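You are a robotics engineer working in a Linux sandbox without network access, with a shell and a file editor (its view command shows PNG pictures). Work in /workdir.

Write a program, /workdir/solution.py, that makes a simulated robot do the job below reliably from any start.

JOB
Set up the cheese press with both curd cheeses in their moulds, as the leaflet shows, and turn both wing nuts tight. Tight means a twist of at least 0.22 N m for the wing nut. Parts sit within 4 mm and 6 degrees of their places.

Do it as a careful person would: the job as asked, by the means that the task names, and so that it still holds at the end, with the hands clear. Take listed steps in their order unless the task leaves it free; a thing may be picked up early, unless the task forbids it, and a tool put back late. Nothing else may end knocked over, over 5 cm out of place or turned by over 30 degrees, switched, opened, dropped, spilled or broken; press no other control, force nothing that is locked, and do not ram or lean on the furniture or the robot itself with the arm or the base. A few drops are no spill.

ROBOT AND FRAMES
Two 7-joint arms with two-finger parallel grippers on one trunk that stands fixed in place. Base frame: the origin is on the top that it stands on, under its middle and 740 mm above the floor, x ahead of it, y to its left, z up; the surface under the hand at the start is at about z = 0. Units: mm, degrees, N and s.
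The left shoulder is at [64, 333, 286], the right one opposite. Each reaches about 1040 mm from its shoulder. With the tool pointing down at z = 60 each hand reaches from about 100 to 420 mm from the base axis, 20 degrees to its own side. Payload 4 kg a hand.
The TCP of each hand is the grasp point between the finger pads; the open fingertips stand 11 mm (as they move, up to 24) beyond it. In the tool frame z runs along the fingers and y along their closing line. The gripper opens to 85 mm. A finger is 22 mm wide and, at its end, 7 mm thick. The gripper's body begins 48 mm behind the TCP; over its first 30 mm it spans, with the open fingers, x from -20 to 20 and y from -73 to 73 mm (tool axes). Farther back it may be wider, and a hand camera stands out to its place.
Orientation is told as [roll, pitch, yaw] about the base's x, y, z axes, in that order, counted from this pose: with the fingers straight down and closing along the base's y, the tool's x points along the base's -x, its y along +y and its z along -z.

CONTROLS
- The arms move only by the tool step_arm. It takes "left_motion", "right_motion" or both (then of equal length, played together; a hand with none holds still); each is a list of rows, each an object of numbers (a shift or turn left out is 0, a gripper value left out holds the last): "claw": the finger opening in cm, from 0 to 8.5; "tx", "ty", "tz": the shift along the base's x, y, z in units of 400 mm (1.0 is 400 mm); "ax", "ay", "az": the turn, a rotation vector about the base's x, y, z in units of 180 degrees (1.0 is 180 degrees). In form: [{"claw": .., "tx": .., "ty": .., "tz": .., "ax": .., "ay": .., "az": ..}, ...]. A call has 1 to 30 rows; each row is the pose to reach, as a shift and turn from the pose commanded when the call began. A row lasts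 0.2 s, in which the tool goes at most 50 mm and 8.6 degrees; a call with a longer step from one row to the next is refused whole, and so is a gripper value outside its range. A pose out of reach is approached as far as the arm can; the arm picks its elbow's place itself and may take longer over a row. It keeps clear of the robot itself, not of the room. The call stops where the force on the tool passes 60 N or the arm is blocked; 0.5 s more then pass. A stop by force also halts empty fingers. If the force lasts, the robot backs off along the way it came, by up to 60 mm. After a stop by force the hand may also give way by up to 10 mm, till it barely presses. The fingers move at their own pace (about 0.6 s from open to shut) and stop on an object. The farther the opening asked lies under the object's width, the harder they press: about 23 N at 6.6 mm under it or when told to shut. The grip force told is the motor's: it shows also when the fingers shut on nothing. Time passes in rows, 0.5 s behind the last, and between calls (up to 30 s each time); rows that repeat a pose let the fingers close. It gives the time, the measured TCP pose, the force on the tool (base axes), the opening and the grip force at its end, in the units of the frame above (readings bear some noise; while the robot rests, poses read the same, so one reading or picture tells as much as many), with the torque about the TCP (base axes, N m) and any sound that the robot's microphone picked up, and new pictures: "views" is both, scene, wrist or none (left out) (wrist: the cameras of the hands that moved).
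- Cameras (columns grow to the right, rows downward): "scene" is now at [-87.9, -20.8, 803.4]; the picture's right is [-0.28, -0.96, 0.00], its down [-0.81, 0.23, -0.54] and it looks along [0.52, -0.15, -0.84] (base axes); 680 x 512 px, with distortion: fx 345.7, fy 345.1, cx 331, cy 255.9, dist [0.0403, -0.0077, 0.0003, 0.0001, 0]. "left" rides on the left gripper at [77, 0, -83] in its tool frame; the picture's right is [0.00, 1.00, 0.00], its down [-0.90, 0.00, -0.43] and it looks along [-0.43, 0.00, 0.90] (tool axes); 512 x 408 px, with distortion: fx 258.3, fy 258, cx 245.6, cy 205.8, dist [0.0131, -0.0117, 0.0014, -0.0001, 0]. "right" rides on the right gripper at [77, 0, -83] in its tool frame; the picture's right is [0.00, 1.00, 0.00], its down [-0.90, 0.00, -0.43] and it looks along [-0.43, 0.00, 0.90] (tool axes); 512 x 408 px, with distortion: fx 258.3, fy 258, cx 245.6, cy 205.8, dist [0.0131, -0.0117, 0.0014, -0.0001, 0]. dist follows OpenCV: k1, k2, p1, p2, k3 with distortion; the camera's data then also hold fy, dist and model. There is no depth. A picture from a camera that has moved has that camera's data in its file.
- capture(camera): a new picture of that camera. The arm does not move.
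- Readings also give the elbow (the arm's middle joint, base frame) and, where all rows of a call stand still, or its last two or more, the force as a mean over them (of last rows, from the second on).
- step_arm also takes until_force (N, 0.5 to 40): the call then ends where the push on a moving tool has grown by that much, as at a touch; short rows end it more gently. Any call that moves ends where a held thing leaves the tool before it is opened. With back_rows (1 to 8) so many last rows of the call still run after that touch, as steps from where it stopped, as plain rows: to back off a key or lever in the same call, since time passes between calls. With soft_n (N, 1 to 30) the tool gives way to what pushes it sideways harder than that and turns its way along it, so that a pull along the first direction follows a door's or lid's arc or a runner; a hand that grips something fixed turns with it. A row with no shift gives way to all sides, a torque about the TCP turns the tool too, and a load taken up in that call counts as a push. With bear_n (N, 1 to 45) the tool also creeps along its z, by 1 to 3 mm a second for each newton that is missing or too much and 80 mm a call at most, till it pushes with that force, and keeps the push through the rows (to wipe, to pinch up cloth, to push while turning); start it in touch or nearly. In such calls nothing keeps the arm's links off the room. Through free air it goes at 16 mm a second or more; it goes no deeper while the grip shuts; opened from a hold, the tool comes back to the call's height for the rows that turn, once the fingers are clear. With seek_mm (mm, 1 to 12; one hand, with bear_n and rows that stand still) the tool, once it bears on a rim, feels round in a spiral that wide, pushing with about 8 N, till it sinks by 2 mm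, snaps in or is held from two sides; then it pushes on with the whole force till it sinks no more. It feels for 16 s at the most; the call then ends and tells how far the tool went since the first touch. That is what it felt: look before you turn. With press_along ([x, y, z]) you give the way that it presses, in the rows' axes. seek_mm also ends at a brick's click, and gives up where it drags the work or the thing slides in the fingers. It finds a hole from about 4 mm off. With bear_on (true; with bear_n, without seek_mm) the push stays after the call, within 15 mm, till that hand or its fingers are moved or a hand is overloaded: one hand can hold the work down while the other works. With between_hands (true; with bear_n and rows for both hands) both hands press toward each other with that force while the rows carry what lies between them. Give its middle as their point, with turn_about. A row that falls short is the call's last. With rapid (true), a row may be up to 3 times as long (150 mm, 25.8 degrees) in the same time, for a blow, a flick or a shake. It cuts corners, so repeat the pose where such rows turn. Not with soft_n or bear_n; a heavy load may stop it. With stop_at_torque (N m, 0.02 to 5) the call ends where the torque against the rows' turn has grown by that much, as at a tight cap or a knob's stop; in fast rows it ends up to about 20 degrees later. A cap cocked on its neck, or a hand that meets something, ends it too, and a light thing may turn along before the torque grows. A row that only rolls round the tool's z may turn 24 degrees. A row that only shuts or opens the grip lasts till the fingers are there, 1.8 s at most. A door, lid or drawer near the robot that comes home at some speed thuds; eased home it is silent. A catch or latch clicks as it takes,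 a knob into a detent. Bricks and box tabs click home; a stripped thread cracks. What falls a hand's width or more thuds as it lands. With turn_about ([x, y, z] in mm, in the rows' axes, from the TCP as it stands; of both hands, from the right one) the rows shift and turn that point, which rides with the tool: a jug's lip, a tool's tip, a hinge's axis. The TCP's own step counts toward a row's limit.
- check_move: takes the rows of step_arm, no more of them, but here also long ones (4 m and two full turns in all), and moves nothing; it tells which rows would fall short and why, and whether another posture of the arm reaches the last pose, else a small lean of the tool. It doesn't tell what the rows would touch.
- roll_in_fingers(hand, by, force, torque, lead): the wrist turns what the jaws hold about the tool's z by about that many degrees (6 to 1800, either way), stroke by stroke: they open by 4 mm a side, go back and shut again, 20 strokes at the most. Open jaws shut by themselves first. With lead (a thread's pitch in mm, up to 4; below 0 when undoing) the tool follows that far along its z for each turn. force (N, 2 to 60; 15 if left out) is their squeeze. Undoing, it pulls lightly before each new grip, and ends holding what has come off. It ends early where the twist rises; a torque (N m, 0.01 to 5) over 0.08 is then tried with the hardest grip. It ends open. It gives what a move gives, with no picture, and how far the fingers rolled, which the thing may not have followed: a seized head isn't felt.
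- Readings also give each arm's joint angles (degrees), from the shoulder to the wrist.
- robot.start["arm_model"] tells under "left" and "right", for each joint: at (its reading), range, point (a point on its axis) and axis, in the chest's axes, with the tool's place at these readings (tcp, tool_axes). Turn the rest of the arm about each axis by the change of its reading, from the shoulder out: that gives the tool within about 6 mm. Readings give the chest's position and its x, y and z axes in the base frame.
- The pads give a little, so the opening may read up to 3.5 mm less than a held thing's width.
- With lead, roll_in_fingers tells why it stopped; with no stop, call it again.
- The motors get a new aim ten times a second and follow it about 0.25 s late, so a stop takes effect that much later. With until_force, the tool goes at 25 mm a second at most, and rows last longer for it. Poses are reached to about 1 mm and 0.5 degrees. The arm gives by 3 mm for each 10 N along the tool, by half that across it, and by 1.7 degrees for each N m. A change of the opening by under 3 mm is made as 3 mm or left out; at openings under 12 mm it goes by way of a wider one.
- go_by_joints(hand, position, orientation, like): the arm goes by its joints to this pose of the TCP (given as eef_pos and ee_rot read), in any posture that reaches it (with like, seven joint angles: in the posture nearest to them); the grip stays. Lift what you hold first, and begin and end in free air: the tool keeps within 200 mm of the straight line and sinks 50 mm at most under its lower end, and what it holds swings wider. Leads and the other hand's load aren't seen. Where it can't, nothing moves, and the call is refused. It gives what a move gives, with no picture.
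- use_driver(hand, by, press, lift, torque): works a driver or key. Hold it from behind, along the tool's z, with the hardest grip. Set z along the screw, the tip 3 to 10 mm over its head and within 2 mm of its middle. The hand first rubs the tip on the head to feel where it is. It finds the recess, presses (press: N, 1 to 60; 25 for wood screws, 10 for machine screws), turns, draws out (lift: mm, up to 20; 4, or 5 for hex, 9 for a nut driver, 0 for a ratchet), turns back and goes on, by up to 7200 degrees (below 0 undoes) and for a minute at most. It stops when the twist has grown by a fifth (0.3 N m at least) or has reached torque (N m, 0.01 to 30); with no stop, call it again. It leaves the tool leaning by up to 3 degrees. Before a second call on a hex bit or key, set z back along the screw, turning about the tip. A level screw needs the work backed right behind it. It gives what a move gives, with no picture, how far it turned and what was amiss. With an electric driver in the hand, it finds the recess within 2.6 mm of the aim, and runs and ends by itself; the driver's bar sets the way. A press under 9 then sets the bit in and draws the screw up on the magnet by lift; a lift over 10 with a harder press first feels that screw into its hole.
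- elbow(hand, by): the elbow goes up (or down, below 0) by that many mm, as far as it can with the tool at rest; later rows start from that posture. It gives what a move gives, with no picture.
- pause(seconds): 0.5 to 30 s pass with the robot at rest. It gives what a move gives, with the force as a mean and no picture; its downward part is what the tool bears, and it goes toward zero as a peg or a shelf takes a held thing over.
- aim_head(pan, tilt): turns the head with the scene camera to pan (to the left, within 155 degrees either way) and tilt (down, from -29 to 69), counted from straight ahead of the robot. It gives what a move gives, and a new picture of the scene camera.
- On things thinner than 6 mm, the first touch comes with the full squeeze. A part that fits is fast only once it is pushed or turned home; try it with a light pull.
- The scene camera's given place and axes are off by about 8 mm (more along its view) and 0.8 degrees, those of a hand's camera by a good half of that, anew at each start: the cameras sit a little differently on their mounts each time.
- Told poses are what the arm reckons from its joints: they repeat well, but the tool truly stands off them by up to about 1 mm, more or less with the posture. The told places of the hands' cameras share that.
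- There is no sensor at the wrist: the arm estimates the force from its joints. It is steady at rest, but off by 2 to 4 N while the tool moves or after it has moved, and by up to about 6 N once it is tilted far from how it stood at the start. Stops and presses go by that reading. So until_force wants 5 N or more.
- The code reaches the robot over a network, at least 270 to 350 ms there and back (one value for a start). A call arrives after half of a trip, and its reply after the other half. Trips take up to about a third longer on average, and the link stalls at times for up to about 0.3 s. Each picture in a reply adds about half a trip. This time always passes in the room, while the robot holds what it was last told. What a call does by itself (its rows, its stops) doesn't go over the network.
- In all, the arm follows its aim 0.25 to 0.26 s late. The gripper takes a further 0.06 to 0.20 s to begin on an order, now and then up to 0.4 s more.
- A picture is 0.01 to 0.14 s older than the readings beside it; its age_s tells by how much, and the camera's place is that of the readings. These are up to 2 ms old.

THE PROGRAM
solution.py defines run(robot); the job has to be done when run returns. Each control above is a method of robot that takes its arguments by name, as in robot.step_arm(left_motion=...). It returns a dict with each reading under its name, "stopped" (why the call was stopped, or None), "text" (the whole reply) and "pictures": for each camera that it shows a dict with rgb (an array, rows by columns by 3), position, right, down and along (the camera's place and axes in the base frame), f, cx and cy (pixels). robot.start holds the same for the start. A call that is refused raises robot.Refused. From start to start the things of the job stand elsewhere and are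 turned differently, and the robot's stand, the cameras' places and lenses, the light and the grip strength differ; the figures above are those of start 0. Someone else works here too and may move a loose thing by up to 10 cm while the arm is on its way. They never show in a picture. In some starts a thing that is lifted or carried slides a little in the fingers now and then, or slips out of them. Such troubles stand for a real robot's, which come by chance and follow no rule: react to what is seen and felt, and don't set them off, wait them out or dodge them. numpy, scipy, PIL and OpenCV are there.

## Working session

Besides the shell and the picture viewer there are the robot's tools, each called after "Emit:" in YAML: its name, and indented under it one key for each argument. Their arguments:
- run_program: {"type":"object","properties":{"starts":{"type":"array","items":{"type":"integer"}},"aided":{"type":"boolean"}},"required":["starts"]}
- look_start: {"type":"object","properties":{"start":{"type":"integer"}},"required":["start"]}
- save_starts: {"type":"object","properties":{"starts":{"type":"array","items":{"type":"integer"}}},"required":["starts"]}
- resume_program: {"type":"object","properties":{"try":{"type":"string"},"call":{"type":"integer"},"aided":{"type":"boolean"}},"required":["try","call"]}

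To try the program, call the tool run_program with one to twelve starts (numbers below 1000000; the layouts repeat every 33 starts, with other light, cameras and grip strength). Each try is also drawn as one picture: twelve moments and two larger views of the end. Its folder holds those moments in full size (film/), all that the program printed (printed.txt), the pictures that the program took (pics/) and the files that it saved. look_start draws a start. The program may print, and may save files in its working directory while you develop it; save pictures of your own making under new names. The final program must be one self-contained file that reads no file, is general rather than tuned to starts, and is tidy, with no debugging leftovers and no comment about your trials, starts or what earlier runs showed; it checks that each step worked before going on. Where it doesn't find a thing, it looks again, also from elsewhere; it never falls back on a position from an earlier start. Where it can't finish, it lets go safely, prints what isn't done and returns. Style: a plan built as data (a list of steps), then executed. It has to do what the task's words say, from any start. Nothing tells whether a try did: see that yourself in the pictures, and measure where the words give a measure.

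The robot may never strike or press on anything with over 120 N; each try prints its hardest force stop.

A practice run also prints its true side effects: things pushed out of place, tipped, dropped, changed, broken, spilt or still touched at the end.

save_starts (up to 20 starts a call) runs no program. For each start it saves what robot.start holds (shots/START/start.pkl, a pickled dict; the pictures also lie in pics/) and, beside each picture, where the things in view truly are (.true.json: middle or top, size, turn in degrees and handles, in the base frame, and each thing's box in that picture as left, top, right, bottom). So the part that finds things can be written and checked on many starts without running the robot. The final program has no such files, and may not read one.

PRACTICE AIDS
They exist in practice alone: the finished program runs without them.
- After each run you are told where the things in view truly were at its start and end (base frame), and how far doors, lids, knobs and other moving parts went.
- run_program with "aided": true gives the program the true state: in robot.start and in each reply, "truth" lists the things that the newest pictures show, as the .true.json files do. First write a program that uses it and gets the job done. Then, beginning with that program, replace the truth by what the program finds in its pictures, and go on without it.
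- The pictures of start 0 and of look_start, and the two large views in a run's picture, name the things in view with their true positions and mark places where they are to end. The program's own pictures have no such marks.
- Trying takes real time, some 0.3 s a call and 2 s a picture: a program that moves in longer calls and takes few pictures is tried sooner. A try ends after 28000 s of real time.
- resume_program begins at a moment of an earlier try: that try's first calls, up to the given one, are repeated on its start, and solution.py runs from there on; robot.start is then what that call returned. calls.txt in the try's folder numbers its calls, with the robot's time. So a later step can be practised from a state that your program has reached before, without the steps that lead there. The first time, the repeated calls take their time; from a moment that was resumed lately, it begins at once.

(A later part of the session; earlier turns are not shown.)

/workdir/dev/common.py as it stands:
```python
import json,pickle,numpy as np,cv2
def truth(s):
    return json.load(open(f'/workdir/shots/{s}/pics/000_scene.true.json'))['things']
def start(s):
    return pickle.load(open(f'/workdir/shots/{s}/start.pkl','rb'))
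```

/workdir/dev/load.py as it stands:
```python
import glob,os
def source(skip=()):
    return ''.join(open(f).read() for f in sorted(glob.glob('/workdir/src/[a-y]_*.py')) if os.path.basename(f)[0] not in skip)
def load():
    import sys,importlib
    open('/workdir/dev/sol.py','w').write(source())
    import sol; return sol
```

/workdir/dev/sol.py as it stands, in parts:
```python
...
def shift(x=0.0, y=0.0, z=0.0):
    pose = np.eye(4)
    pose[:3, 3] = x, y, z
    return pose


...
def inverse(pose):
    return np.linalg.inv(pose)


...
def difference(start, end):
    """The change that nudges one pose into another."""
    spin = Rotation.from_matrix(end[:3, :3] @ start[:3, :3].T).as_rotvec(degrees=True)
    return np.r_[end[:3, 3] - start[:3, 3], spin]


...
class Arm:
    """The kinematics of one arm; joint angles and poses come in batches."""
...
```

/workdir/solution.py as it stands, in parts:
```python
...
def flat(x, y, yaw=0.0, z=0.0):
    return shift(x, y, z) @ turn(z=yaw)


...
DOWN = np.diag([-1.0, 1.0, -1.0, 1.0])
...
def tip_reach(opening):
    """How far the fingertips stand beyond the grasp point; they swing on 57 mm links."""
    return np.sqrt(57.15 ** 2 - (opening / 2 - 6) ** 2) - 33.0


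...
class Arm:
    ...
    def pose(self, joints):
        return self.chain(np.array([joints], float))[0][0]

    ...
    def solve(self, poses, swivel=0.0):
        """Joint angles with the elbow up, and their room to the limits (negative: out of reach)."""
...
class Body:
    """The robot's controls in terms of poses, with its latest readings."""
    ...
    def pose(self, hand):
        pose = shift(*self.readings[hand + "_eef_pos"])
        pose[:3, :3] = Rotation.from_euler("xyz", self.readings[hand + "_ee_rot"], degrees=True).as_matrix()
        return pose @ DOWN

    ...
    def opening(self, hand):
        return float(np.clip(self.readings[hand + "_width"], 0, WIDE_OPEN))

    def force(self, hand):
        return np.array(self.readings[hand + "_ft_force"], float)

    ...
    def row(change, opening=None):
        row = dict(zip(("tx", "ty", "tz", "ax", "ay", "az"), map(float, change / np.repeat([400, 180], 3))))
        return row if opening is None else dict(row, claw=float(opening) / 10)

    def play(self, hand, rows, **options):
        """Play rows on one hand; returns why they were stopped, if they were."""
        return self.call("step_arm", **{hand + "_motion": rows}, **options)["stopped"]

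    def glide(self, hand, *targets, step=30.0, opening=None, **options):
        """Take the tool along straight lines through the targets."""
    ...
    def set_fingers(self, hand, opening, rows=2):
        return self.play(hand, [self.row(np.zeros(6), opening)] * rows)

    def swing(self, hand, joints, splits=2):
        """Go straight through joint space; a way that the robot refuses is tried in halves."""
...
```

Emit:
run_program:
  starts: [12,21,27]
  aided: true

```text
start 12: the program ran to its end; ended at 200 s after 89 calls; force stops 0; side effects: none; picture: runs/006_start12/film.png
truly, at the start (base frame, mm): cheese press base middle [342.0, -89.0, 80.0], turned -172.0 degrees; whey tray middle [430.0, 165.0, 9.0], turned -92.0 degrees; wooden press bar middle [484.0, -401.0, 8.0], turned -92.0 degrees; red top bar middle [555.0, -403.0, 6.0], turned 89.0 degrees; cheese mould middle [580.0, -76.0, 24.0], turned -139.0 degrees; curd cheese middle [705.0, -388.0, 17.0], turned 66.0 degrees; wooden follower middle [693.0, 281.0, 14.0], turned -133.0 degrees; press spring middle [271.0, -311.0, 12.0], turned -30.0 degrees; cheese mould middle [535.0, 180.0, 24.0], turned 104.0 degrees; curd cheese middle [491.0, -627.0, 17.0], turned 149.0 degrees; wooden follower middle [670.0, 179.0, 14.0], turned 15.0 degrees; press spring middle [236.0, -427.0, 12.0], turned 176.0 degrees; wing nut middle [339.0, 390.0, 9.0], turned 118.0 degrees; wing nut middle [347.0, 190.0, 9.0], turned -84.0 degrees; curd board middle [400.0, -365.0, 5.0], turned -90.0 degrees; cheese press leaflet middle [750.0, -87.0, 133.0], turned -92.0 degrees
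truly, at the end (base frame, mm): cheese press base middle [342.0, -89.0, 80.0], turned -172.0 degrees; whey tray middle [430.0, 165.0, 9.0], turned -92.0 degrees; wooden press bar middle [484.0, -401.0, 8.0], turned -92.0 degrees; red top bar middle [555.0, -403.0, 6.0], turned 89.0 degrees; cheese mould middle [580.0, -76.0, 24.0], turned -139.0 degrees; curd cheese middle [705.0, -388.0, 17.0], turned 66.0 degrees; wooden follower middle [693.0, 281.0, 14.0], turned -133.0 degrees; press spring middle [271.0, -311.0, 12.0], turned -30.0 degrees; cheese mould middle [535.0, 180.0, 24.0], turned 104.0 degrees; curd cheese middle [491.0, -627.0, 17.0], turned 149.0 degrees; wooden follower middle [670.0, 179.0, 14.0], turned 15.0 degrees; press spring middle [236.0, -427.0, 12.0], turned 176.0 degrees; wing nut middle [339.0, 390.0, 9.0], turned 118.0 degrees; wing nut middle [347.0, 190.0, 9.0], turned -84.0 degrees; curd board middle [400.0, -365.0, 5.0], turned -90.0 degrees
servo [0.3, 0, 0, 0, 0, 0] [ 0.  -0.1 -0.2  0.   0.   0. ] [0.3 0.1 0.4]
servo [0, 0.5, 0, 0, 0, 0] [0.  0.  0.1 0.  0.  0. ] [0.3 0.  0.4]
servo [0, 0, 0, 0, 0, 0.2] [ 0.   0.  -0.1  0.   0.   0.5] [-0.4  0.2  0.2]
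servo [0, 0, 0, 0.2, 0, 0] [0. 0. 0. 0. 0. 0.] [-0.4  0.2  0.3]
servo [0, 0, 0, 0, 0, 0] [0. 0. 0. 0. 0. 0.] [-0.4  0.2  0.2]
servo [1, 0, 0, 0, 0, 0.5] [ 0.8   0.3   0.1   0.3  -0.05  0.3 ] [-0.5  0.2 -0.7]
servo [0, 0, -10, 0, 0, 0] [  0.4   0.1 -10.4   0.    0.    0. ] [-1.1 -0.4  0.4]
servo [0, 0, 0, 0, 0, 0] [-0.3 -0.1 -0.3  0.   0.   0. ] [-1.1 -0.3  0.4]
servo [0, 0, -10, 0, 0, 0] [ 0.3  0.  -9.4  0.   0.   0. ] [-1.3 -0.6  2.1]
servo [20, 0, 0, 0, 0, 0] [ 2.01e+01 -6.00e-01 -5.00e-01  2.00e-02  1.00e-01  0.00e+00] [-0.7 -0.7  0. ]
servo [0, 0, 0, 0, 0, 0] [-0.3   0.1   0.1  -0.02 -0.1  -0.  ] [-0.9 -0.5  0. ]
servo [0, 0, 20, 0, 0, 0] [-0.1  0.8 20.5  0.   0.   0. ] [-1.3 -0.5  0.1]
no go right [ 618.61218935 -404.1103549    73.72368399]

start 21: the program ran to its end; ended at 186 s after 88 calls; force stops 0; side effects: none; picture: runs/006_start21/film.png
truly, at the start (base frame, mm): cheese press base middle [375.0, -136.0, 80.0], turned 175.0 degrees; whey tray middle [298.0, 205.0, 9.0], turned 0.0 degrees; wooden press bar middle [295.0, -366.0, 8.0], turned -106.0 degrees; red top bar middle [545.0, -393.0, 6.0], turned -101.0 degrees; cheese mould middle [469.0, 156.0, 24.0], turned -78.0 degrees; curd cheese middle [415.0, -432.0, 27.0], turned -49.0 degrees; wooden follower middle [560.0, 297.0, 14.0], turned 137.0 degrees; press spring middle [445.0, -497.0, 12.0], turned 135.0 degrees; cheese mould middle [558.0, 20.0, 24.0], turned 152.0 degrees; curd cheese middle [649.0, -434.0, 17.0], turned -167.0 degrees; wooden follower middle [405.0, 19.0, 14.0], turned 147.0 degrees; press spring middle [401.0, -526.0, 12.0], turned 73.0 degrees; wing nut middle [468.0, 264.0, 9.0], turned -84.0 degrees; wing nut middle [543.0, 181.0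, 9.0], turned 139.0 degrees; curd board middle [400.0, -365.0, 5.0], turned -90.0 degrees; cheese press leaflet middle [749.0, -74.0, 133.0], turned -90.0 degrees
truly, at the end (base frame, mm): cheese press base middle [375.0, -136.0, 80.0], turned 175.0 degrees; whey tray middle [298.0, 205.0, 9.0], turned 0.0 degrees; wooden press bar middle [295.0, -366.0, 8.0], turned -106.0 degrees; red top bar middle [545.0, -393.0, 6.0], turned -101.0 degrees; cheese mould middle [469.0, 156.0, 24.0], turned -78.0 degrees; curd cheese middle [415.0, -432.0, 27.0], turned -49.0 degrees; wooden follower middle [560.0, 297.0, 14.0], turned 137.0 degrees; press spring middle [445.0, -497.0, 12.0], turned 135.0 degrees; cheese mould middle [558.0, 20.0, 24.0], turned 152.0 degrees; curd cheese middle [649.0, -434.0, 17.0], turned -167.0 degrees; wooden follower middle [405.0, 19.0, 14.0], turned 147.0 degrees; press spring middle [401.0, -526.0, 12.0], turned 73.0 degrees; wing nut middle [468.0, 264.0, 9.0], turned -84.0 degrees; wing nut middle [543.0, 181.0, 9.0], turned 139.0 degrees; curd board middle [400.0, -365.0, 5.0], turned -90.0 degrees
servo [0.3, 0, 0, 0, 0, 0] [ 0.   0.  -0.4  0.   0.   0. ] [-0.1  1.   0.5]
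servo [0, 0.5, 0, 0, 0, 0] [0.  0.9 0.1 0.  0.  0. ] [-0.1  1.   0.3]
servo [0, 0, 0, 0, 0, 0.2] [-0.1 -0.1  0.  -0.   0.   0.5] [-0.7  1.1  0.6]
servo [0, 0, 0, 0.2, 0, 0] [0.1 0.1 0.  0.  0.  0. ] [-0.6  1.4  0.6]
servo [0, 0, 0, 0, 0, 0] [0. 0. 0. 0. 0. 0.] [-0.5  1.3  0.6]
servo [1, 0, 0, 0, 0, 0.5] [ 1.1  0.1 -0.2 -0.  -0.   0.5] [ 0.3  0.5 -0.2]
servo [0, 0, -10, 0, 0, 0] [ 0.   -0.4  -9.9   0.02  0.1  -0.  ] [-0.3  0.4  0.3]
servo [0, 0, 0, 0, 0, 0] [ 0.    0.    0.1  -0.02 -0.1   0.  ] [-0.2  0.5  0.3]
servo [0, 0, -10, 0, 0, 0] [  0.   -0.1 -10.3   0.    0.    0. ] [-0.5  0.4  1.6]
servo [20, 0, 0, 0, 0, 0] [20.1  -0.3   0.8  -0.08  0.11 -0.1 ] [ 0.  -0.1  0.8]
servo [0, 0, 0, 0, 0, 0] [ 0.    0.2  -0.3   0.08 -0.11  0.1 ] [-0.1 -0.3  0.8]
servo [0, 0, 20, 0, 0, 0] [-0.2 -0.1 19.4  0.   0.   0. ] [ 0.7  0.7 -0.3]
no go right [ 482.54703384 -380.86037313   73.72368399]

start 27: the program ran to its end; ended at 200 s after 97 calls; force stops 0; side effects: none; picture: runs/006_start27/film.png
truly, at the start (base frame, mm): cheese press base middle [271.0, -63.0, 80.0], turned -11.0 degrees; whey tray middle [370.0, 191.0, 9.0], turned -99.0 degrees; wooden press bar middle [433.0, -348.0, 8.0], turned -91.0 degrees; red top bar middle [527.0, -283.0, 6.0], turned -96.0 degrees; cheese mould middle [503.0, 94.0, 24.0], turned -50.0 degrees; curd cheese middle [334.0, -280.0, 27.0], turned 10.0 degrees; wooden follower middle [622.0, 230.0, 14.0], turned 27.0 degrees; press spring middle [464.0, -525.0, 12.0], turned 145.0 degrees; cheese mould middle [188.0, 115.0, 24.0], turned -30.0 degrees; curd cheese middle [227.0, -373.0, 24.0], turned -36.0 degrees; wooden follower middle [223.0, 232.0, 14.0], turned 105.0 degrees; press spring middle [578.0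, -460.0, 12.0], turned 176.0 degrees; wing nut middle [475.0, -18.0, 9.0], turned 46.0 degrees; wing nut middle [473.0, 407.0, 9.0], turned 11.0 degrees; curd board middle [301.0, -346.0, 5.0], turned -119.0 degrees; cheese press leaflet middle [686.0, -82.0, 133.0], turned -93.0 degrees
truly, at the end (base frame, mm): cheese press base middle [271.0, -63.0, 80.0], turned -11.0 degrees; whey tray middle [370.0, 191.0, 9.0], turned -99.0 degrees; wooden press bar middle [433.0, -348.0, 8.0], turned -91.0 degrees; red top bar middle [527.0, -283.0, 6.0], turned -96.0 degrees; cheese mould middle [503.0, 94.0, 24.0], turned -50.0 degrees; curd cheese middle [334.0, -280.0, 27.0], turned 10.0 degrees; wooden follower middle [622.0, 230.0, 14.0], turned 27.0 degrees; press spring middle [464.0, -525.0, 12.0], turned 145.0 degrees; cheese mould middle [188.0, 115.0, 24.0], turned -30.0 degrees; curd cheese middle [227.0, -373.0, 24.0], turned -36.0 degrees; wooden follower middle [223.0, 232.0, 14.0], turned 105.0 degrees; press spring middle [578.0, -460.0, 12.0], turned 176.0 degrees; wing nut middle [475.0, -18.0, 9.0], turned 46.0 degrees; wing nut middle [473.0, 407.0, 9.0], turned 11.0 degrees; curd board middle [301.0, -346.0, 5.0], turned -119.0 degrees
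servo [0.3, 0, 0, 0, 0, 0] [ 0.   0.  -0.2  0.   0.   0. ] [ 0.1 -0.3 -1. ]
servo [0, 0.5, 0, 0, 0, 0] [ 0.3  0.9 -0.1  0.   0.   0. ] [-0.6 -0.5 -1.3]
servo [0, 0, 0, 0, 0, 0.2] [0.2 0.  0.1 0.  0.  0.5] [ 0.4 -1.  -0.9]
servo [0, 0, 0, 0.2, 0, 0] [-0.2  0.   0.   0.   0.   0. ] [ 0.2 -1.2 -0.8]
servo [0, 0, 0, 0, 0, 0] [0. 0. 0. 0. 0. 0.] [ 0.1 -1.4 -0.9]
servo [1, 0, 0, 0, 0, 0.5] [ 1.   -0.4  -0.1   0.5  -0.07  0.5 ] [0.  0.  0.2]
servo [0, 0, -10, 0, 0, 0] [ 0.1  -0.1  -9.7   0.03  0.09  0.  ] [-1.1 -0.7  0.6]
servo [0, 0, 0, 0, 0, 0] [ 0.    0.    0.   -0.03 -0.09 -0.  ] [-1.  -0.7  0.6]
servo [0, 0, -10, 0, 0, 0] [ -0.2    0.1  -10.1    0.03   0.09   0.  ] [-0.4 -0.8  2.5]
servo [20, 0, 0, 0, 0, 0] [20.    0.2  -0.3   0.03  0.09 -0.1 ] [-0.6  0.4  0.9]
servo [0, 0, 0, 0, 0, 0] [ 0.6  -0.1   0.7  -0.07 -0.19  0.1 ] [-0.2  0.2  0.8]
servo [0, 0, 20, 0, 0, 0] [-0.1 -0.3 19.9  0.   0.   0. ] [ 0.9  0.  -0.7]
no go right [ 463.72664804 -276.34970273   73.72368399]
```

```bash
cd /workdir/runs; ls; ls -l --time-style=full-iso */log.pkl
```

```text
003_start0
004_start1
005_start12
006_start12
006_start21
006_start27
-rw-r--r-- 1 agent agent 16935282 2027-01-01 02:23:14.954074400 +0000 004_start1/log.pkl
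-rw-r--r-- 1 agent agent 14499597 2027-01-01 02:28:42.970086389 +0000 005_start12/log.pkl
-rw-r--r-- 1 agent agent  9976516 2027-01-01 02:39:37.016300633 +0000 006_start12/log.pkl
-rw-r--r-- 1 agent agent 10330332 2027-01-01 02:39:27.612300289 +0000 006_start21/log.pkl
-rw-r--r-- 1 agent agent  9430255 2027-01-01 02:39:40.816300772 +0000 006_start27/log.pkl
```

```bash
cd /workdir/dev && cat >> common.py <<'E'
def readlog(run):
    L=pickle.load(open(f'/workdir/runs/{run}/log.pkl','rb'))
    for l in L:
        if 'pic' in l and l['pic']['rgb'].ndim<3: l['pic']['rgb']=cv2.imdecode(l['pic']['rgb'],1)
    return L
E
python3 -c "
from load import load; S=load(); from common import *
from scipy.spatial.transform import Rotation as Rot
np.set_printoptions(precision=2,suppress=True,linewidth=150)
N=S.shift(77,0,-83); N[:3,:3]=[[0,-.9027,-.4304],[1,0,0],[0,-.4304,.9027]]
for run in ('006_start12','006_start21','006_start27'):
  L=readlog(run)
  for h in S.HANDS:
    D=[];E=[]; A=S.Arm(start(int(run[-2:]))['arm_model'][h],S.shift(*start(int(run[-2:]))['chest position']))
    for l in L:
        if l['hand']!=h: continue
        st=l['readings']; p=l['pic']; C=S.shift(*p['position']); C[:3,:3]=np.array([p['right'],p['down'],p['along']]).T
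        T=S.shift(*st[h+'_eef_pos']); T[:3,:3]=Rot.from_euler('xyz',st[h+'_ee_rot'],degrees=True).as_matrix(); T=T@S.DOWN
        D.append(S.difference(N,S.inverse(T)@C)); E.append(st[h+'_ee_rot'])
    print(h,len(D),np.mean(D,0),np.std(D,0))
print(np.array(E)[:12]); print(np.array(D)[:8])
"; grep -h MOVED ../runs/006*/printed.txt
```

```text
left 18 [-0.18  0.05  0.1  -0.    0.02 -0.08] [0.17 0.27 0.24 0.05 0.04 0.05]
right 15 [ 0.08 -0.06  0.16 -0.02  0.02 -0.07] [0.42 0.57 0.3  0.04 0.04 0.06]
left 18 [-0.14  0.12 -0.03  0.04 -0.01  0.04] [0.31 0.3  0.32 0.03 0.05 0.06]
right 14 [-0.26 -0.11  0.05  0.    0.01  0.06] [0.53 0.6  0.33 0.04 0.06 0.09]
left 18 [-0.18 -0.07  0.02  0.01  0.01  0.02] [0.24 0.26 0.24 0.03 0.06 0.04]
right 18 [-0.05 -0.23  0.17  0.    0.   -0.01] [0.61 0.54 0.24 0.04 0.05 0.04]
[[  -0.2    0.   100.3]
 [   0.1    0.  -170.1]
 [  -0.1   -0.1  -80.2]
 [   0.     0.     9.8]
 [  -0.2  -34.8   15. ]
 [   0.     0.1  -91. ]
 [   0.     0.   -90.9]
 [  -0.1    0.1  179.2]
 [   0.2  -34.8  178.9]
 [  -0.2    0.   -96. ]
 [   0.    -0.1  -96. ]
 [  -0.1    0.   173.8]]
[[-0.86 -0.37  0.5  -0.08 -0.01  0.  ]
 [-0.23 -0.57  0.1   0.04  0.05  0.  ]
 [ 0.67  0.    0.16  0.04  0.06 -0.01]
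 [-0.38  1.16  0.3   0.05  0.02  0.06]
 [-0.18  0.82  0.13 -0.03  0.09 -0.01]
 [ 1.16  0.04  0.24  0.01 -0.08 -0.08]
 [ 0.91 -0.02 -0.2   0.04  0.03  0.02]
 [-0.26 -0.71  0.33 -0.04 -0.01 -0.01]]
```

```bash
cd /workdir/dev && python3 -c "
from load import load; S=load(); from common import *
from scipy.spatial.transform import Rotation as Rot
np.set_printoptions(precision=2,suppress=True,linewidth=150)
N=S.shift(77,0,-83); N[:3,:3]=[[0,-.9027,-.4304],[1,0,0],[0,-.4304,.9027]]
for run in ('006_start12','006_start21','006_start27'):
  L=readlog(run)
  for h in S.HANDS:
    D=[];E=[]
    for l in L:
        if l['hand']!=h: continue
        st=l['readings']; p=l['pic']; C=S.shift(*p['position']); C[:3,:3]=np.array([p['right'],p['down'],p['along']]).T
        T=S.shift(*st[h+'_eef_pos']); T[:3,:3]=Rot.from_euler('xyz',st[h+'_ee_rot'],degrees=True).as_matrix(); T=T@S.DOWN
        D.append(np.r_[S.difference(T,C@S.inverse(N)),T[:3,3]])
    print(h,len(D),np.mean(D,0)[:6],np.std(D,0)[:6])
print(np.array(D)[:18])
"
```

```text
left 18 [ 0.05  0.06 -0.08 -0.01 -0.01  0.09] [0.25 0.32 0.2  0.05 0.03 0.05]
right 15 [ 0.64 -0.04 -0.19 -0.01 -0.01  0.07] [0.23 0.23 0.22 0.02 0.05 0.05]
left 18 [-0.23  0.1   0.03  0.05 -0.01 -0.05] [0.26 0.3  0.28 0.04 0.04 0.05]
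right 14 [-0.65  0.35 -0.06  0.03 -0.01 -0.05] [0.32 0.2  0.33 0.03 0.06 0.09]
left 18 [-0.13  0.16 -0.01  0.01  0.01 -0.03] [0.21 0.21 0.27 0.05 0.04 0.04]
right 18 [-0.05  0.8  -0.1  -0.    0.02  0.01] [0.17 0.16 0.22 0.04 0.05 0.04]
[[   0.11    0.91   -0.48   -0.      0.08   -0.    270.7   -63.1   250.5 ]
 [  -0.27    0.59   -0.15    0.05   -0.04   -0.    271.1   -63.4   199.9 ]
 [  -0.18    0.73   -0.24    0.05    0.05    0.01  264.    -23.8   200.  ]
 [   0.17    1.05   -0.32   -0.05    0.01   -0.06  270.6   -63.3   260.1 ]
 [  -0.05    0.88   -0.19   -0.01    0.09    0.02  166.2   -91.3   225.5 ]
 [   0.15    1.04   -0.12   -0.08    0.01    0.08  433.3  -336.3   109.8 ]
 [  -0.09    0.96    0.17    0.03    0.04   -0.02  432.8  -336.1    44.5 ]
 [  -0.27    0.65   -0.31   -0.04    0.01    0.01  444.6  -348.3    90.5 ]
 [   0.02    0.8     0.21    0.01    0.01    0.02  495.8  -348.6    73.3 ]
 [   0.01    0.74   -0.07   -0.01    0.05    0.01  528.3  -271.5   110.3 ]
 [   0.11    0.64    0.28    0.04   -0.05    0.    528.2  -271.1    44.4 ]
 [  -0.14    0.63   -0.29   -0.04    0.01    0.05  538.7  -284.2    90.1 ]
 [  -0.2     0.47   -0.21    0.02    0.15   -0.02  334.   -279.9    99.9 ]
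 [  -0.27    0.84    0.16    0.05    0.     -0.01  333.8  -280.     59.8 ]
 [  -0.08    0.96   -0.07   -0.03   -0.03    0.05  340.9  -319.     67.2 ]
 [  -0.31    0.85   -0.22    0.04    0.01   -0.07  464.1  -524.8    89.7 ]
 [   0.24    0.89   -0.24   -0.03    0.04    0.01  463.8  -525.1    50.  ]
 [   0.07    0.84    0.3    -0.04   -0.01    0.1   460.5  -565.3    56.6 ]]
```

```bash
cd /workdir/dev && cat > servo.py <<'E'

def run(robot):
    B=Body(robot); h='right'
    N=shift(77,0,-83); N[:3,:3]=[[0,-.9027,-.4304],[1,0,0],[0,-.4304,.9027]]
    np.set_printoptions(precision=2,suppress=True,linewidth=150)
    def cam():
        p=robot.capture(camera=h)['pictures'][h]; C=shift(*p['position']); C[:3,:3]=np.array([p['right'],p['down'],p['along']]).T
        return C@inverse(N)
    A=B.arms[h]
    B.swing(h,A.solve(np.array([flat(491,-627,90,120)@DOWN]))[0][0])
    p0=cam(); tot=np.zeros(6)
    for d in [[.2,.1,0,0,0,.1]]*6+[[4.2,4.1,0,0,0,2.1],[-4,-4,0,0,0,-2]]*4+[[0]*6]:
        B.play(h,[B.row(np.array(d,float))]); tot+=d; print('servo',tot,difference(p0,cam()),difference(p0,B.pose(h)))
    for k in range(5):
        tgt=flat(491+.3*k,-627+.2*k,90+.15*k,120)@DOWN
        B.swing(h,A.solve(tgt[None])[0][0]); print('gbj',difference(tgt,cam()),B.readings['time'])
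    B.glide(h,flat(491,-627,90,38)@DOWN)
    for w in (56,52,49,46,43):
        B.set_fingers(h,w,3); print('cheese',w,B.readings[h+'_width'],B.readings[h+'_grasp_force'])
        if B.readings[h+'_grasp_force']>3: break
    B.glide(h,flat(491,-627,90,60)@DOWN); print(B.readings[h+'_width'],B.readings[h+'_grasp_force'],B.force(h)); r=robot.capture(camera=h); print([t for t in r['truth'] if 'curd cheese' in t['name']])
    B.glide(h,flat(491,-627,90,38.5)@DOWN); B.set_fingers(h,85)
    B.glide(h,flat(491,-627,90,100)@DOWN,flat(380,-600,90,40)@DOWN)
    for w in (85,50,20,0):
        B.set_fingers(h,w,3); B.glide(h,flat(380,-600,90,tip_reach(w)+5)@DOWN); f0=B.force(h)
        st=B.glide(h,flat(380,-600,90,tip_reach(w)-8)@DOWN,step=1.5,until_force=6)
        print('touch',w,B.opening(h),tip_reach(w),cam()[2,3],B.force(h)-f0,st)
        B.glide(h,flat(380,-600,90,40)@DOWN)
    print(B.readings['text'])
E
python3 -c "
from load import *; open('../solution.py','w').write(source()+open('servo.py').read())"
```

```text
(no output)
```

Emit:
run_program:
  starts: [12]
  aided: true

```text
start 12: the program ran to its end; ended at 83 s after 72 calls; force stops 0; side effects: none; picture: runs/007_start12/film.png
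truly, at the start (base frame, mm): cheese press base middle [342.0, -89.0, 80.0], turned -172.0 degrees; whey tray middle [430.0, 165.0, 9.0], turned -92.0 degrees; wooden press bar middle [484.0, -401.0, 8.0], turned -92.0 degrees; red top bar middle [555.0, -403.0, 6.0], turned 89.0 degrees; cheese mould middle [580.0, -76.0, 24.0], turned -139.0 degrees; curd cheese middle [705.0, -388.0, 17.0], turned 66.0 degrees; wooden follower middle [693.0, 281.0, 14.0], turned -133.0 degrees; press spring middle [271.0, -311.0, 12.0], turned -30.0 degrees; cheese mould middle [535.0, 180.0, 24.0], turned 104.0 degrees; curd cheese middle [491.0, -627.0, 17.0], turned 149.0 degrees; wooden follower middle [670.0, 179.0, 14.0], turned 15.0 degrees; press spring middle [236.0, -427.0, 12.0], turned 176.0 degrees; wing nut middle [339.0, 390.0, 9.0], turned 118.0 degrees; wing nut middle [347.0, 190.0, 9.0], turned -84.0 degrees; curd board middle [400.0, -365.0, 5.0], turned -90.0 degrees; cheese press leaflet middle [750.0, -87.0, 133.0], turned -92.0 degrees
truly, at the end (base frame, mm): cheese press base middle [342.0, -89.0, 80.0], turned -172.0 degrees; whey tray middle [430.0, 165.0, 9.0], turned -92.0 degrees; wooden press bar middle [484.0, -401.0, 8.0], turned -92.0 degrees; red top bar middle [555.0, -403.0, 6.0], turned 89.0 degrees; cheese mould middle [580.0, -76.0, 24.0], turned -139.0 degrees; curd cheese middle [705.0, -388.0, 17.0], turned 66.0 degrees; wooden follower middle [693.0, 281.0, 14.0], turned -133.0 degrees; press spring middle [271.0, -311.0, 12.0], turned -30.0 degrees; cheese mould middle [535.0, 180.0, 24.0], turned 104.0 degrees; curd cheese middle [493.0, -627.0, 17.0], turned 149.0 degrees; wooden follower middle [670.0, 179.0, 14.0], turned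 15.0 degrees; press spring middle [236.0, -427.0, 12.0], turned 176.0 degrees; wing nut middle [339.0, 390.0, 9.0], turned 118.0 degrees; wing nut middle [347.0, 190.0, 9.0], turned -84.0 degrees; curd board middle [400.0, -365.0, 5.0], turned -90.0 degrees; cheese press leaflet middle [750.0, -87.0, 133.0], turned -92.0 degrees
2.99]
servo [2. 1. 0. 0. 0. 1.] [ 1.66  1.54 -0.08  0.24 -0.13  0.7 ] [ 0.91  1.59 -0.24  0.3  -0.15  0.59]
servo [2. 1. 0. 0. 0. 1.] [ 1.71  1.54 -0.28  0.24 -0.12  0.72] [ 1.01  1.49 -0.24  0.3  -0.15  0.69]
gbj [ 0.95 -0.22 -0.73  0.06  0.01  0.11] 35.5
gbj [ 0.62 -0.42 -0.82  0.06  0.01 -0.03] 37.0
gbj [ 0.32 -0.62 -0.73  0.06  0.01 -0.19] 38.6
gbj [ 0.93  0.18 -0.82  0.06  0.02  0.18] 40.1
gbj [ 0.64 -0.03 -0.73  0.05  0.02  0.02] 41.7
cheese 56 56.1 0.0
cheese 52 52.1 0.0
cheese 49 50.5 3.0
cheese 46 50.2 12.9
50.2 13.3 [ 1.1 -0.7 -0.7]
[{'name': 'curd cheese', 'centre': [705.0, -388.0, 17.0], 'size': [51.0, 51.0, 34.0], 'yaw': 66.0, 'tilt': 0, 'foot_top_z': [0.0, 34.0]}, {'name': 'curd cheese', 'centre': [492.0, -627.0, 39.0], 'size': [51.0, 51.0, 34.0], 'yaw': 149.0, 'tilt': 1, 'foot_top_z': [22.0, 57.0]}]
touch 85 85.0 10.975817218102954 10.387807363869285 [ 0.1 -0.3  0.1] stopped in row 7 (right hand): the force on the tool changed by as much as was asked; the commanded pose now lies on the row's line, as far along as the tool got
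touch 50 50.5 20.89918830557655 20.631744852036235 [-0.8  1.1  0.1] stopped in row 7 (right hand): the force on the tool changed by as much as was asked; the commanded pose now lies on the row's line, as far along as the tool got
touch 20 20.5 24.009845640906626 23.599999999999994 [-1.3  1.  -0.1] stopped in row 6 (right hand): the force on the tool changed by as much as was asked; the commanded pose now lies on the row's line, as far along as the tool got
touch 0 0.0 23.834166660557273 23.400000000000006 [-0.3 -0.5  0.9] stopped in row 7 (right hand): the force on the tool changed by as much as was asked; the commanded pose now lies on the row's line, as far along as the tool got
time: 83.2
left_eef_pos: [450.8, 92.1, 250.5]
left_ee_rot: [-0.2, -0.1, 0.0]
left_ft_force: [-0.2, 0.1, -0.3]
left_moment: [-0.03, -0.07, 0.01]
left_width: 85.1
left_grasp_force: 0.1
left_joint angles: [11.6, 25.9, -29.4, 87.4, 13.1, 70.0, 137.0]
left_elbow: [238.8, 300.1, 665.8]
right_eef_pos: [379.3, -599.7, 40.0]
right_ee_rot: [0.0, 0.0, 90.0]
right_ft_force: [1.5, -1.3, -1.0]
right_moment: [0.14, 0.19, -0.02]
right_width: 0.0
right_grasp_force: 29.4
right_joint angles: [-38.5, 37.5, 2.7, 111.7, -3.2, 30.9, -46.6]
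right_elbow: [257.0, -493.9, 619.0]
right joints allow a turn about the tool's z of: [190.0, -290.0]
chest position: [0.2, -0.1, 285.8]
chest axes: [[1.0, 0.0, 0.0], [0.0, 1.0, 0.0], [0.0, 0.0, 1.0]]
head pan, tilt: [-10.7, 50.2]
```

```bash
cd /workdir/runs; head -34 007_start12/printed.txt | cut -c1-420
```

```text
servo [0.2 0.1 0.  0.  0.  0.1] [ 0.01 -0.02  0.18 -0.01 -0.01  0.01] [-0.59 -0.01  0.46 -0.01 -0.05 -0.01]
servo [0.4 0.2 0.  0.  0.  0.2] [ 0.01 -0.02  0.18 -0.01 -0.01  0.01] [-0.59 -0.01  0.46 -0.01 -0.05 -0.01]
servo [0.6 0.3 0.  0.  0.  0.3] [ 0.01 -0.02  0.18 -0.01 -0.01  0.01] [-0.59 -0.01  0.46 -0.01 -0.05 -0.01]
servo [0.8 0.4 0.  0.  0.  0.4] [ 0.01 -0.02  0.18 -0.01 -0.01  0.01] [-0.59 -0.01  0.46 -0.01 -0.05 -0.01]
servo [1.  0.5 0.  0.  0.  0.5] [ 0.4   0.35  0.26 -0.03 -0.03  0.48] [-0.19  0.09  0.36 -0.01 -0.05  0.39]
servo [1.2 0.6 0.  0.  0.  0.6] [ 0.43  0.34  0.35 -0.03 -0.03  0.47] [-0.19  0.19  0.56 -0.01 -0.05  0.39]
servo [5.4 4.7 0.  0.  0.  2.7] [ 5.11  4.97  0.56 -0.03 -0.03  2.43] [ 4.51  5.19  0.66 -0.   -0.05  2.39]
servo [1.4 0.7 0.  0.  0.  0.7] [ 1.27  1.32 -0.17 -0.05 -0.06  0.47] [ 0.71  1.19 -0.34 -0.01 -0.05  0.39]
servo [5.6 4.8 0.  0.  0.  2.8] [ 5.16  4.76 -0.35 -0.03 -0.03  2.46] [ 4.41  4.69 -0.24 -0.   -0.05  2.39]
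servo [1.6 0.8 0.  0.  0.  0.8] [ 1.89  1.13 -0.45 -0.04 -0.06  0.97] [ 1.11  0.69 -0.04 -0.   -0.05  0.89]
servo [5.8 4.9 0.  0.  0.  2.9] [ 5.47  5.06 -0.37  0.25 -0.1   2.74] [ 5.11  4.99 -0.24  0.4  -0.24  2.69]
servo [1.8 0.9 0.  0.  0.  0.9] [ 1.04  0.9  -0.31  0.28 -0.11  0.91] [ 0.81  1.09 -0.14  0.3  -0.15  0.79]
servo [6. 5. 0. 0. 0. 3.] [ 5.98  5.42 -0.48  0.24 -0.13  3.06] [ 5.41  5.09 -0.04  0.2  -0.15  2.99]
servo [2. 1. 0. 0. 0. 1.] [ 1.66  1.54 -0.08  0.24 -0.13  0.7 ] [ 0.91  1.59 -0.24  0.3  -0.15  0.59]
servo [2. 1. 0. 0. 0. 1.] [ 1.71  1.54 -0.28  0.24 -0.12  0.72] [ 1.01  1.49 -0.24  0.3  -0.15  0.69]
gbj [ 0.95 -0.22 -0.73  0.06  0.01  0.11] 35.5
gbj [ 0.62 -0.42 -0.82  0.06  0.01 -0.03] 37.0
gbj [ 0.32 -0.62 -0.73  0.06  0.01 -0.19] 38.6
gbj [ 0.93  0.18 -0.82  0.06  0.02  0.18] 40.1
gbj [ 0.64 -0.03 -0.73  0.05  0.02  0.02] 41.7
cheese 56 56.1 0.0
cheese 52 52.1 0.0
cheese 49 50.5 3.0
cheese 46 50.2 12.9
50.2 13.3 [ 1.1 -0.7 -0.7]
[{'name': 'curd cheese', 'centre': [705.0, -388.0, 17.0], 'size': [51.0, 51.0, 34.0], 'yaw': 66.0, 'tilt': 0, 'foot_top_z': [0.0, 34.0]}, {'name': 'curd cheese', 'centre': [492.0, -627.0, 39.0], 'size': [51.0, 51.0, 34.0], 'yaw': 149.0, 'tilt': 1, 'foot_top_z': [22.0, 57.0]}]
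touch 85 85.0 10.975817218102954 10.387807363869285 [ 0.1 -0.3  0.1] stopped in row 7 (right hand): the force on the tool changed by as much as was asked; the commanded pose now lies on the row's line, as far along as the tool got
touch 50 50.5 20.89918830557655 20.631744852036235 [-0.8  1.1  0.1] stopped in row 7 (right hand): the force on the tool changed by as much as was asked; the commanded pose now lies on the row's line, as far along as the tool got
touch 20 20.5 24.009845640906626 23.599999999999994 [-1.3  1.  -0.1] stopped in row 6 (right hand): the force on the tool changed by as much as was asked; the commanded pose now lies on the row's line, as far along as the tool got
touch 0 0.0 23.834166660557273 23.400000000000006 [-0.3 -0.5  0.9] stopped in row 7 (right hand): the force on the tool changed by as much as was asked; the commanded pose now lies on the row's line, as far along as the tool got
time: 83.2
left_eef_pos: [450.8, 92.1, 250.5]
left_ee_rot: [-0.2, -0.1, 0.0]
left_ft_force: [-0.2, 0.1, -0.3]
```

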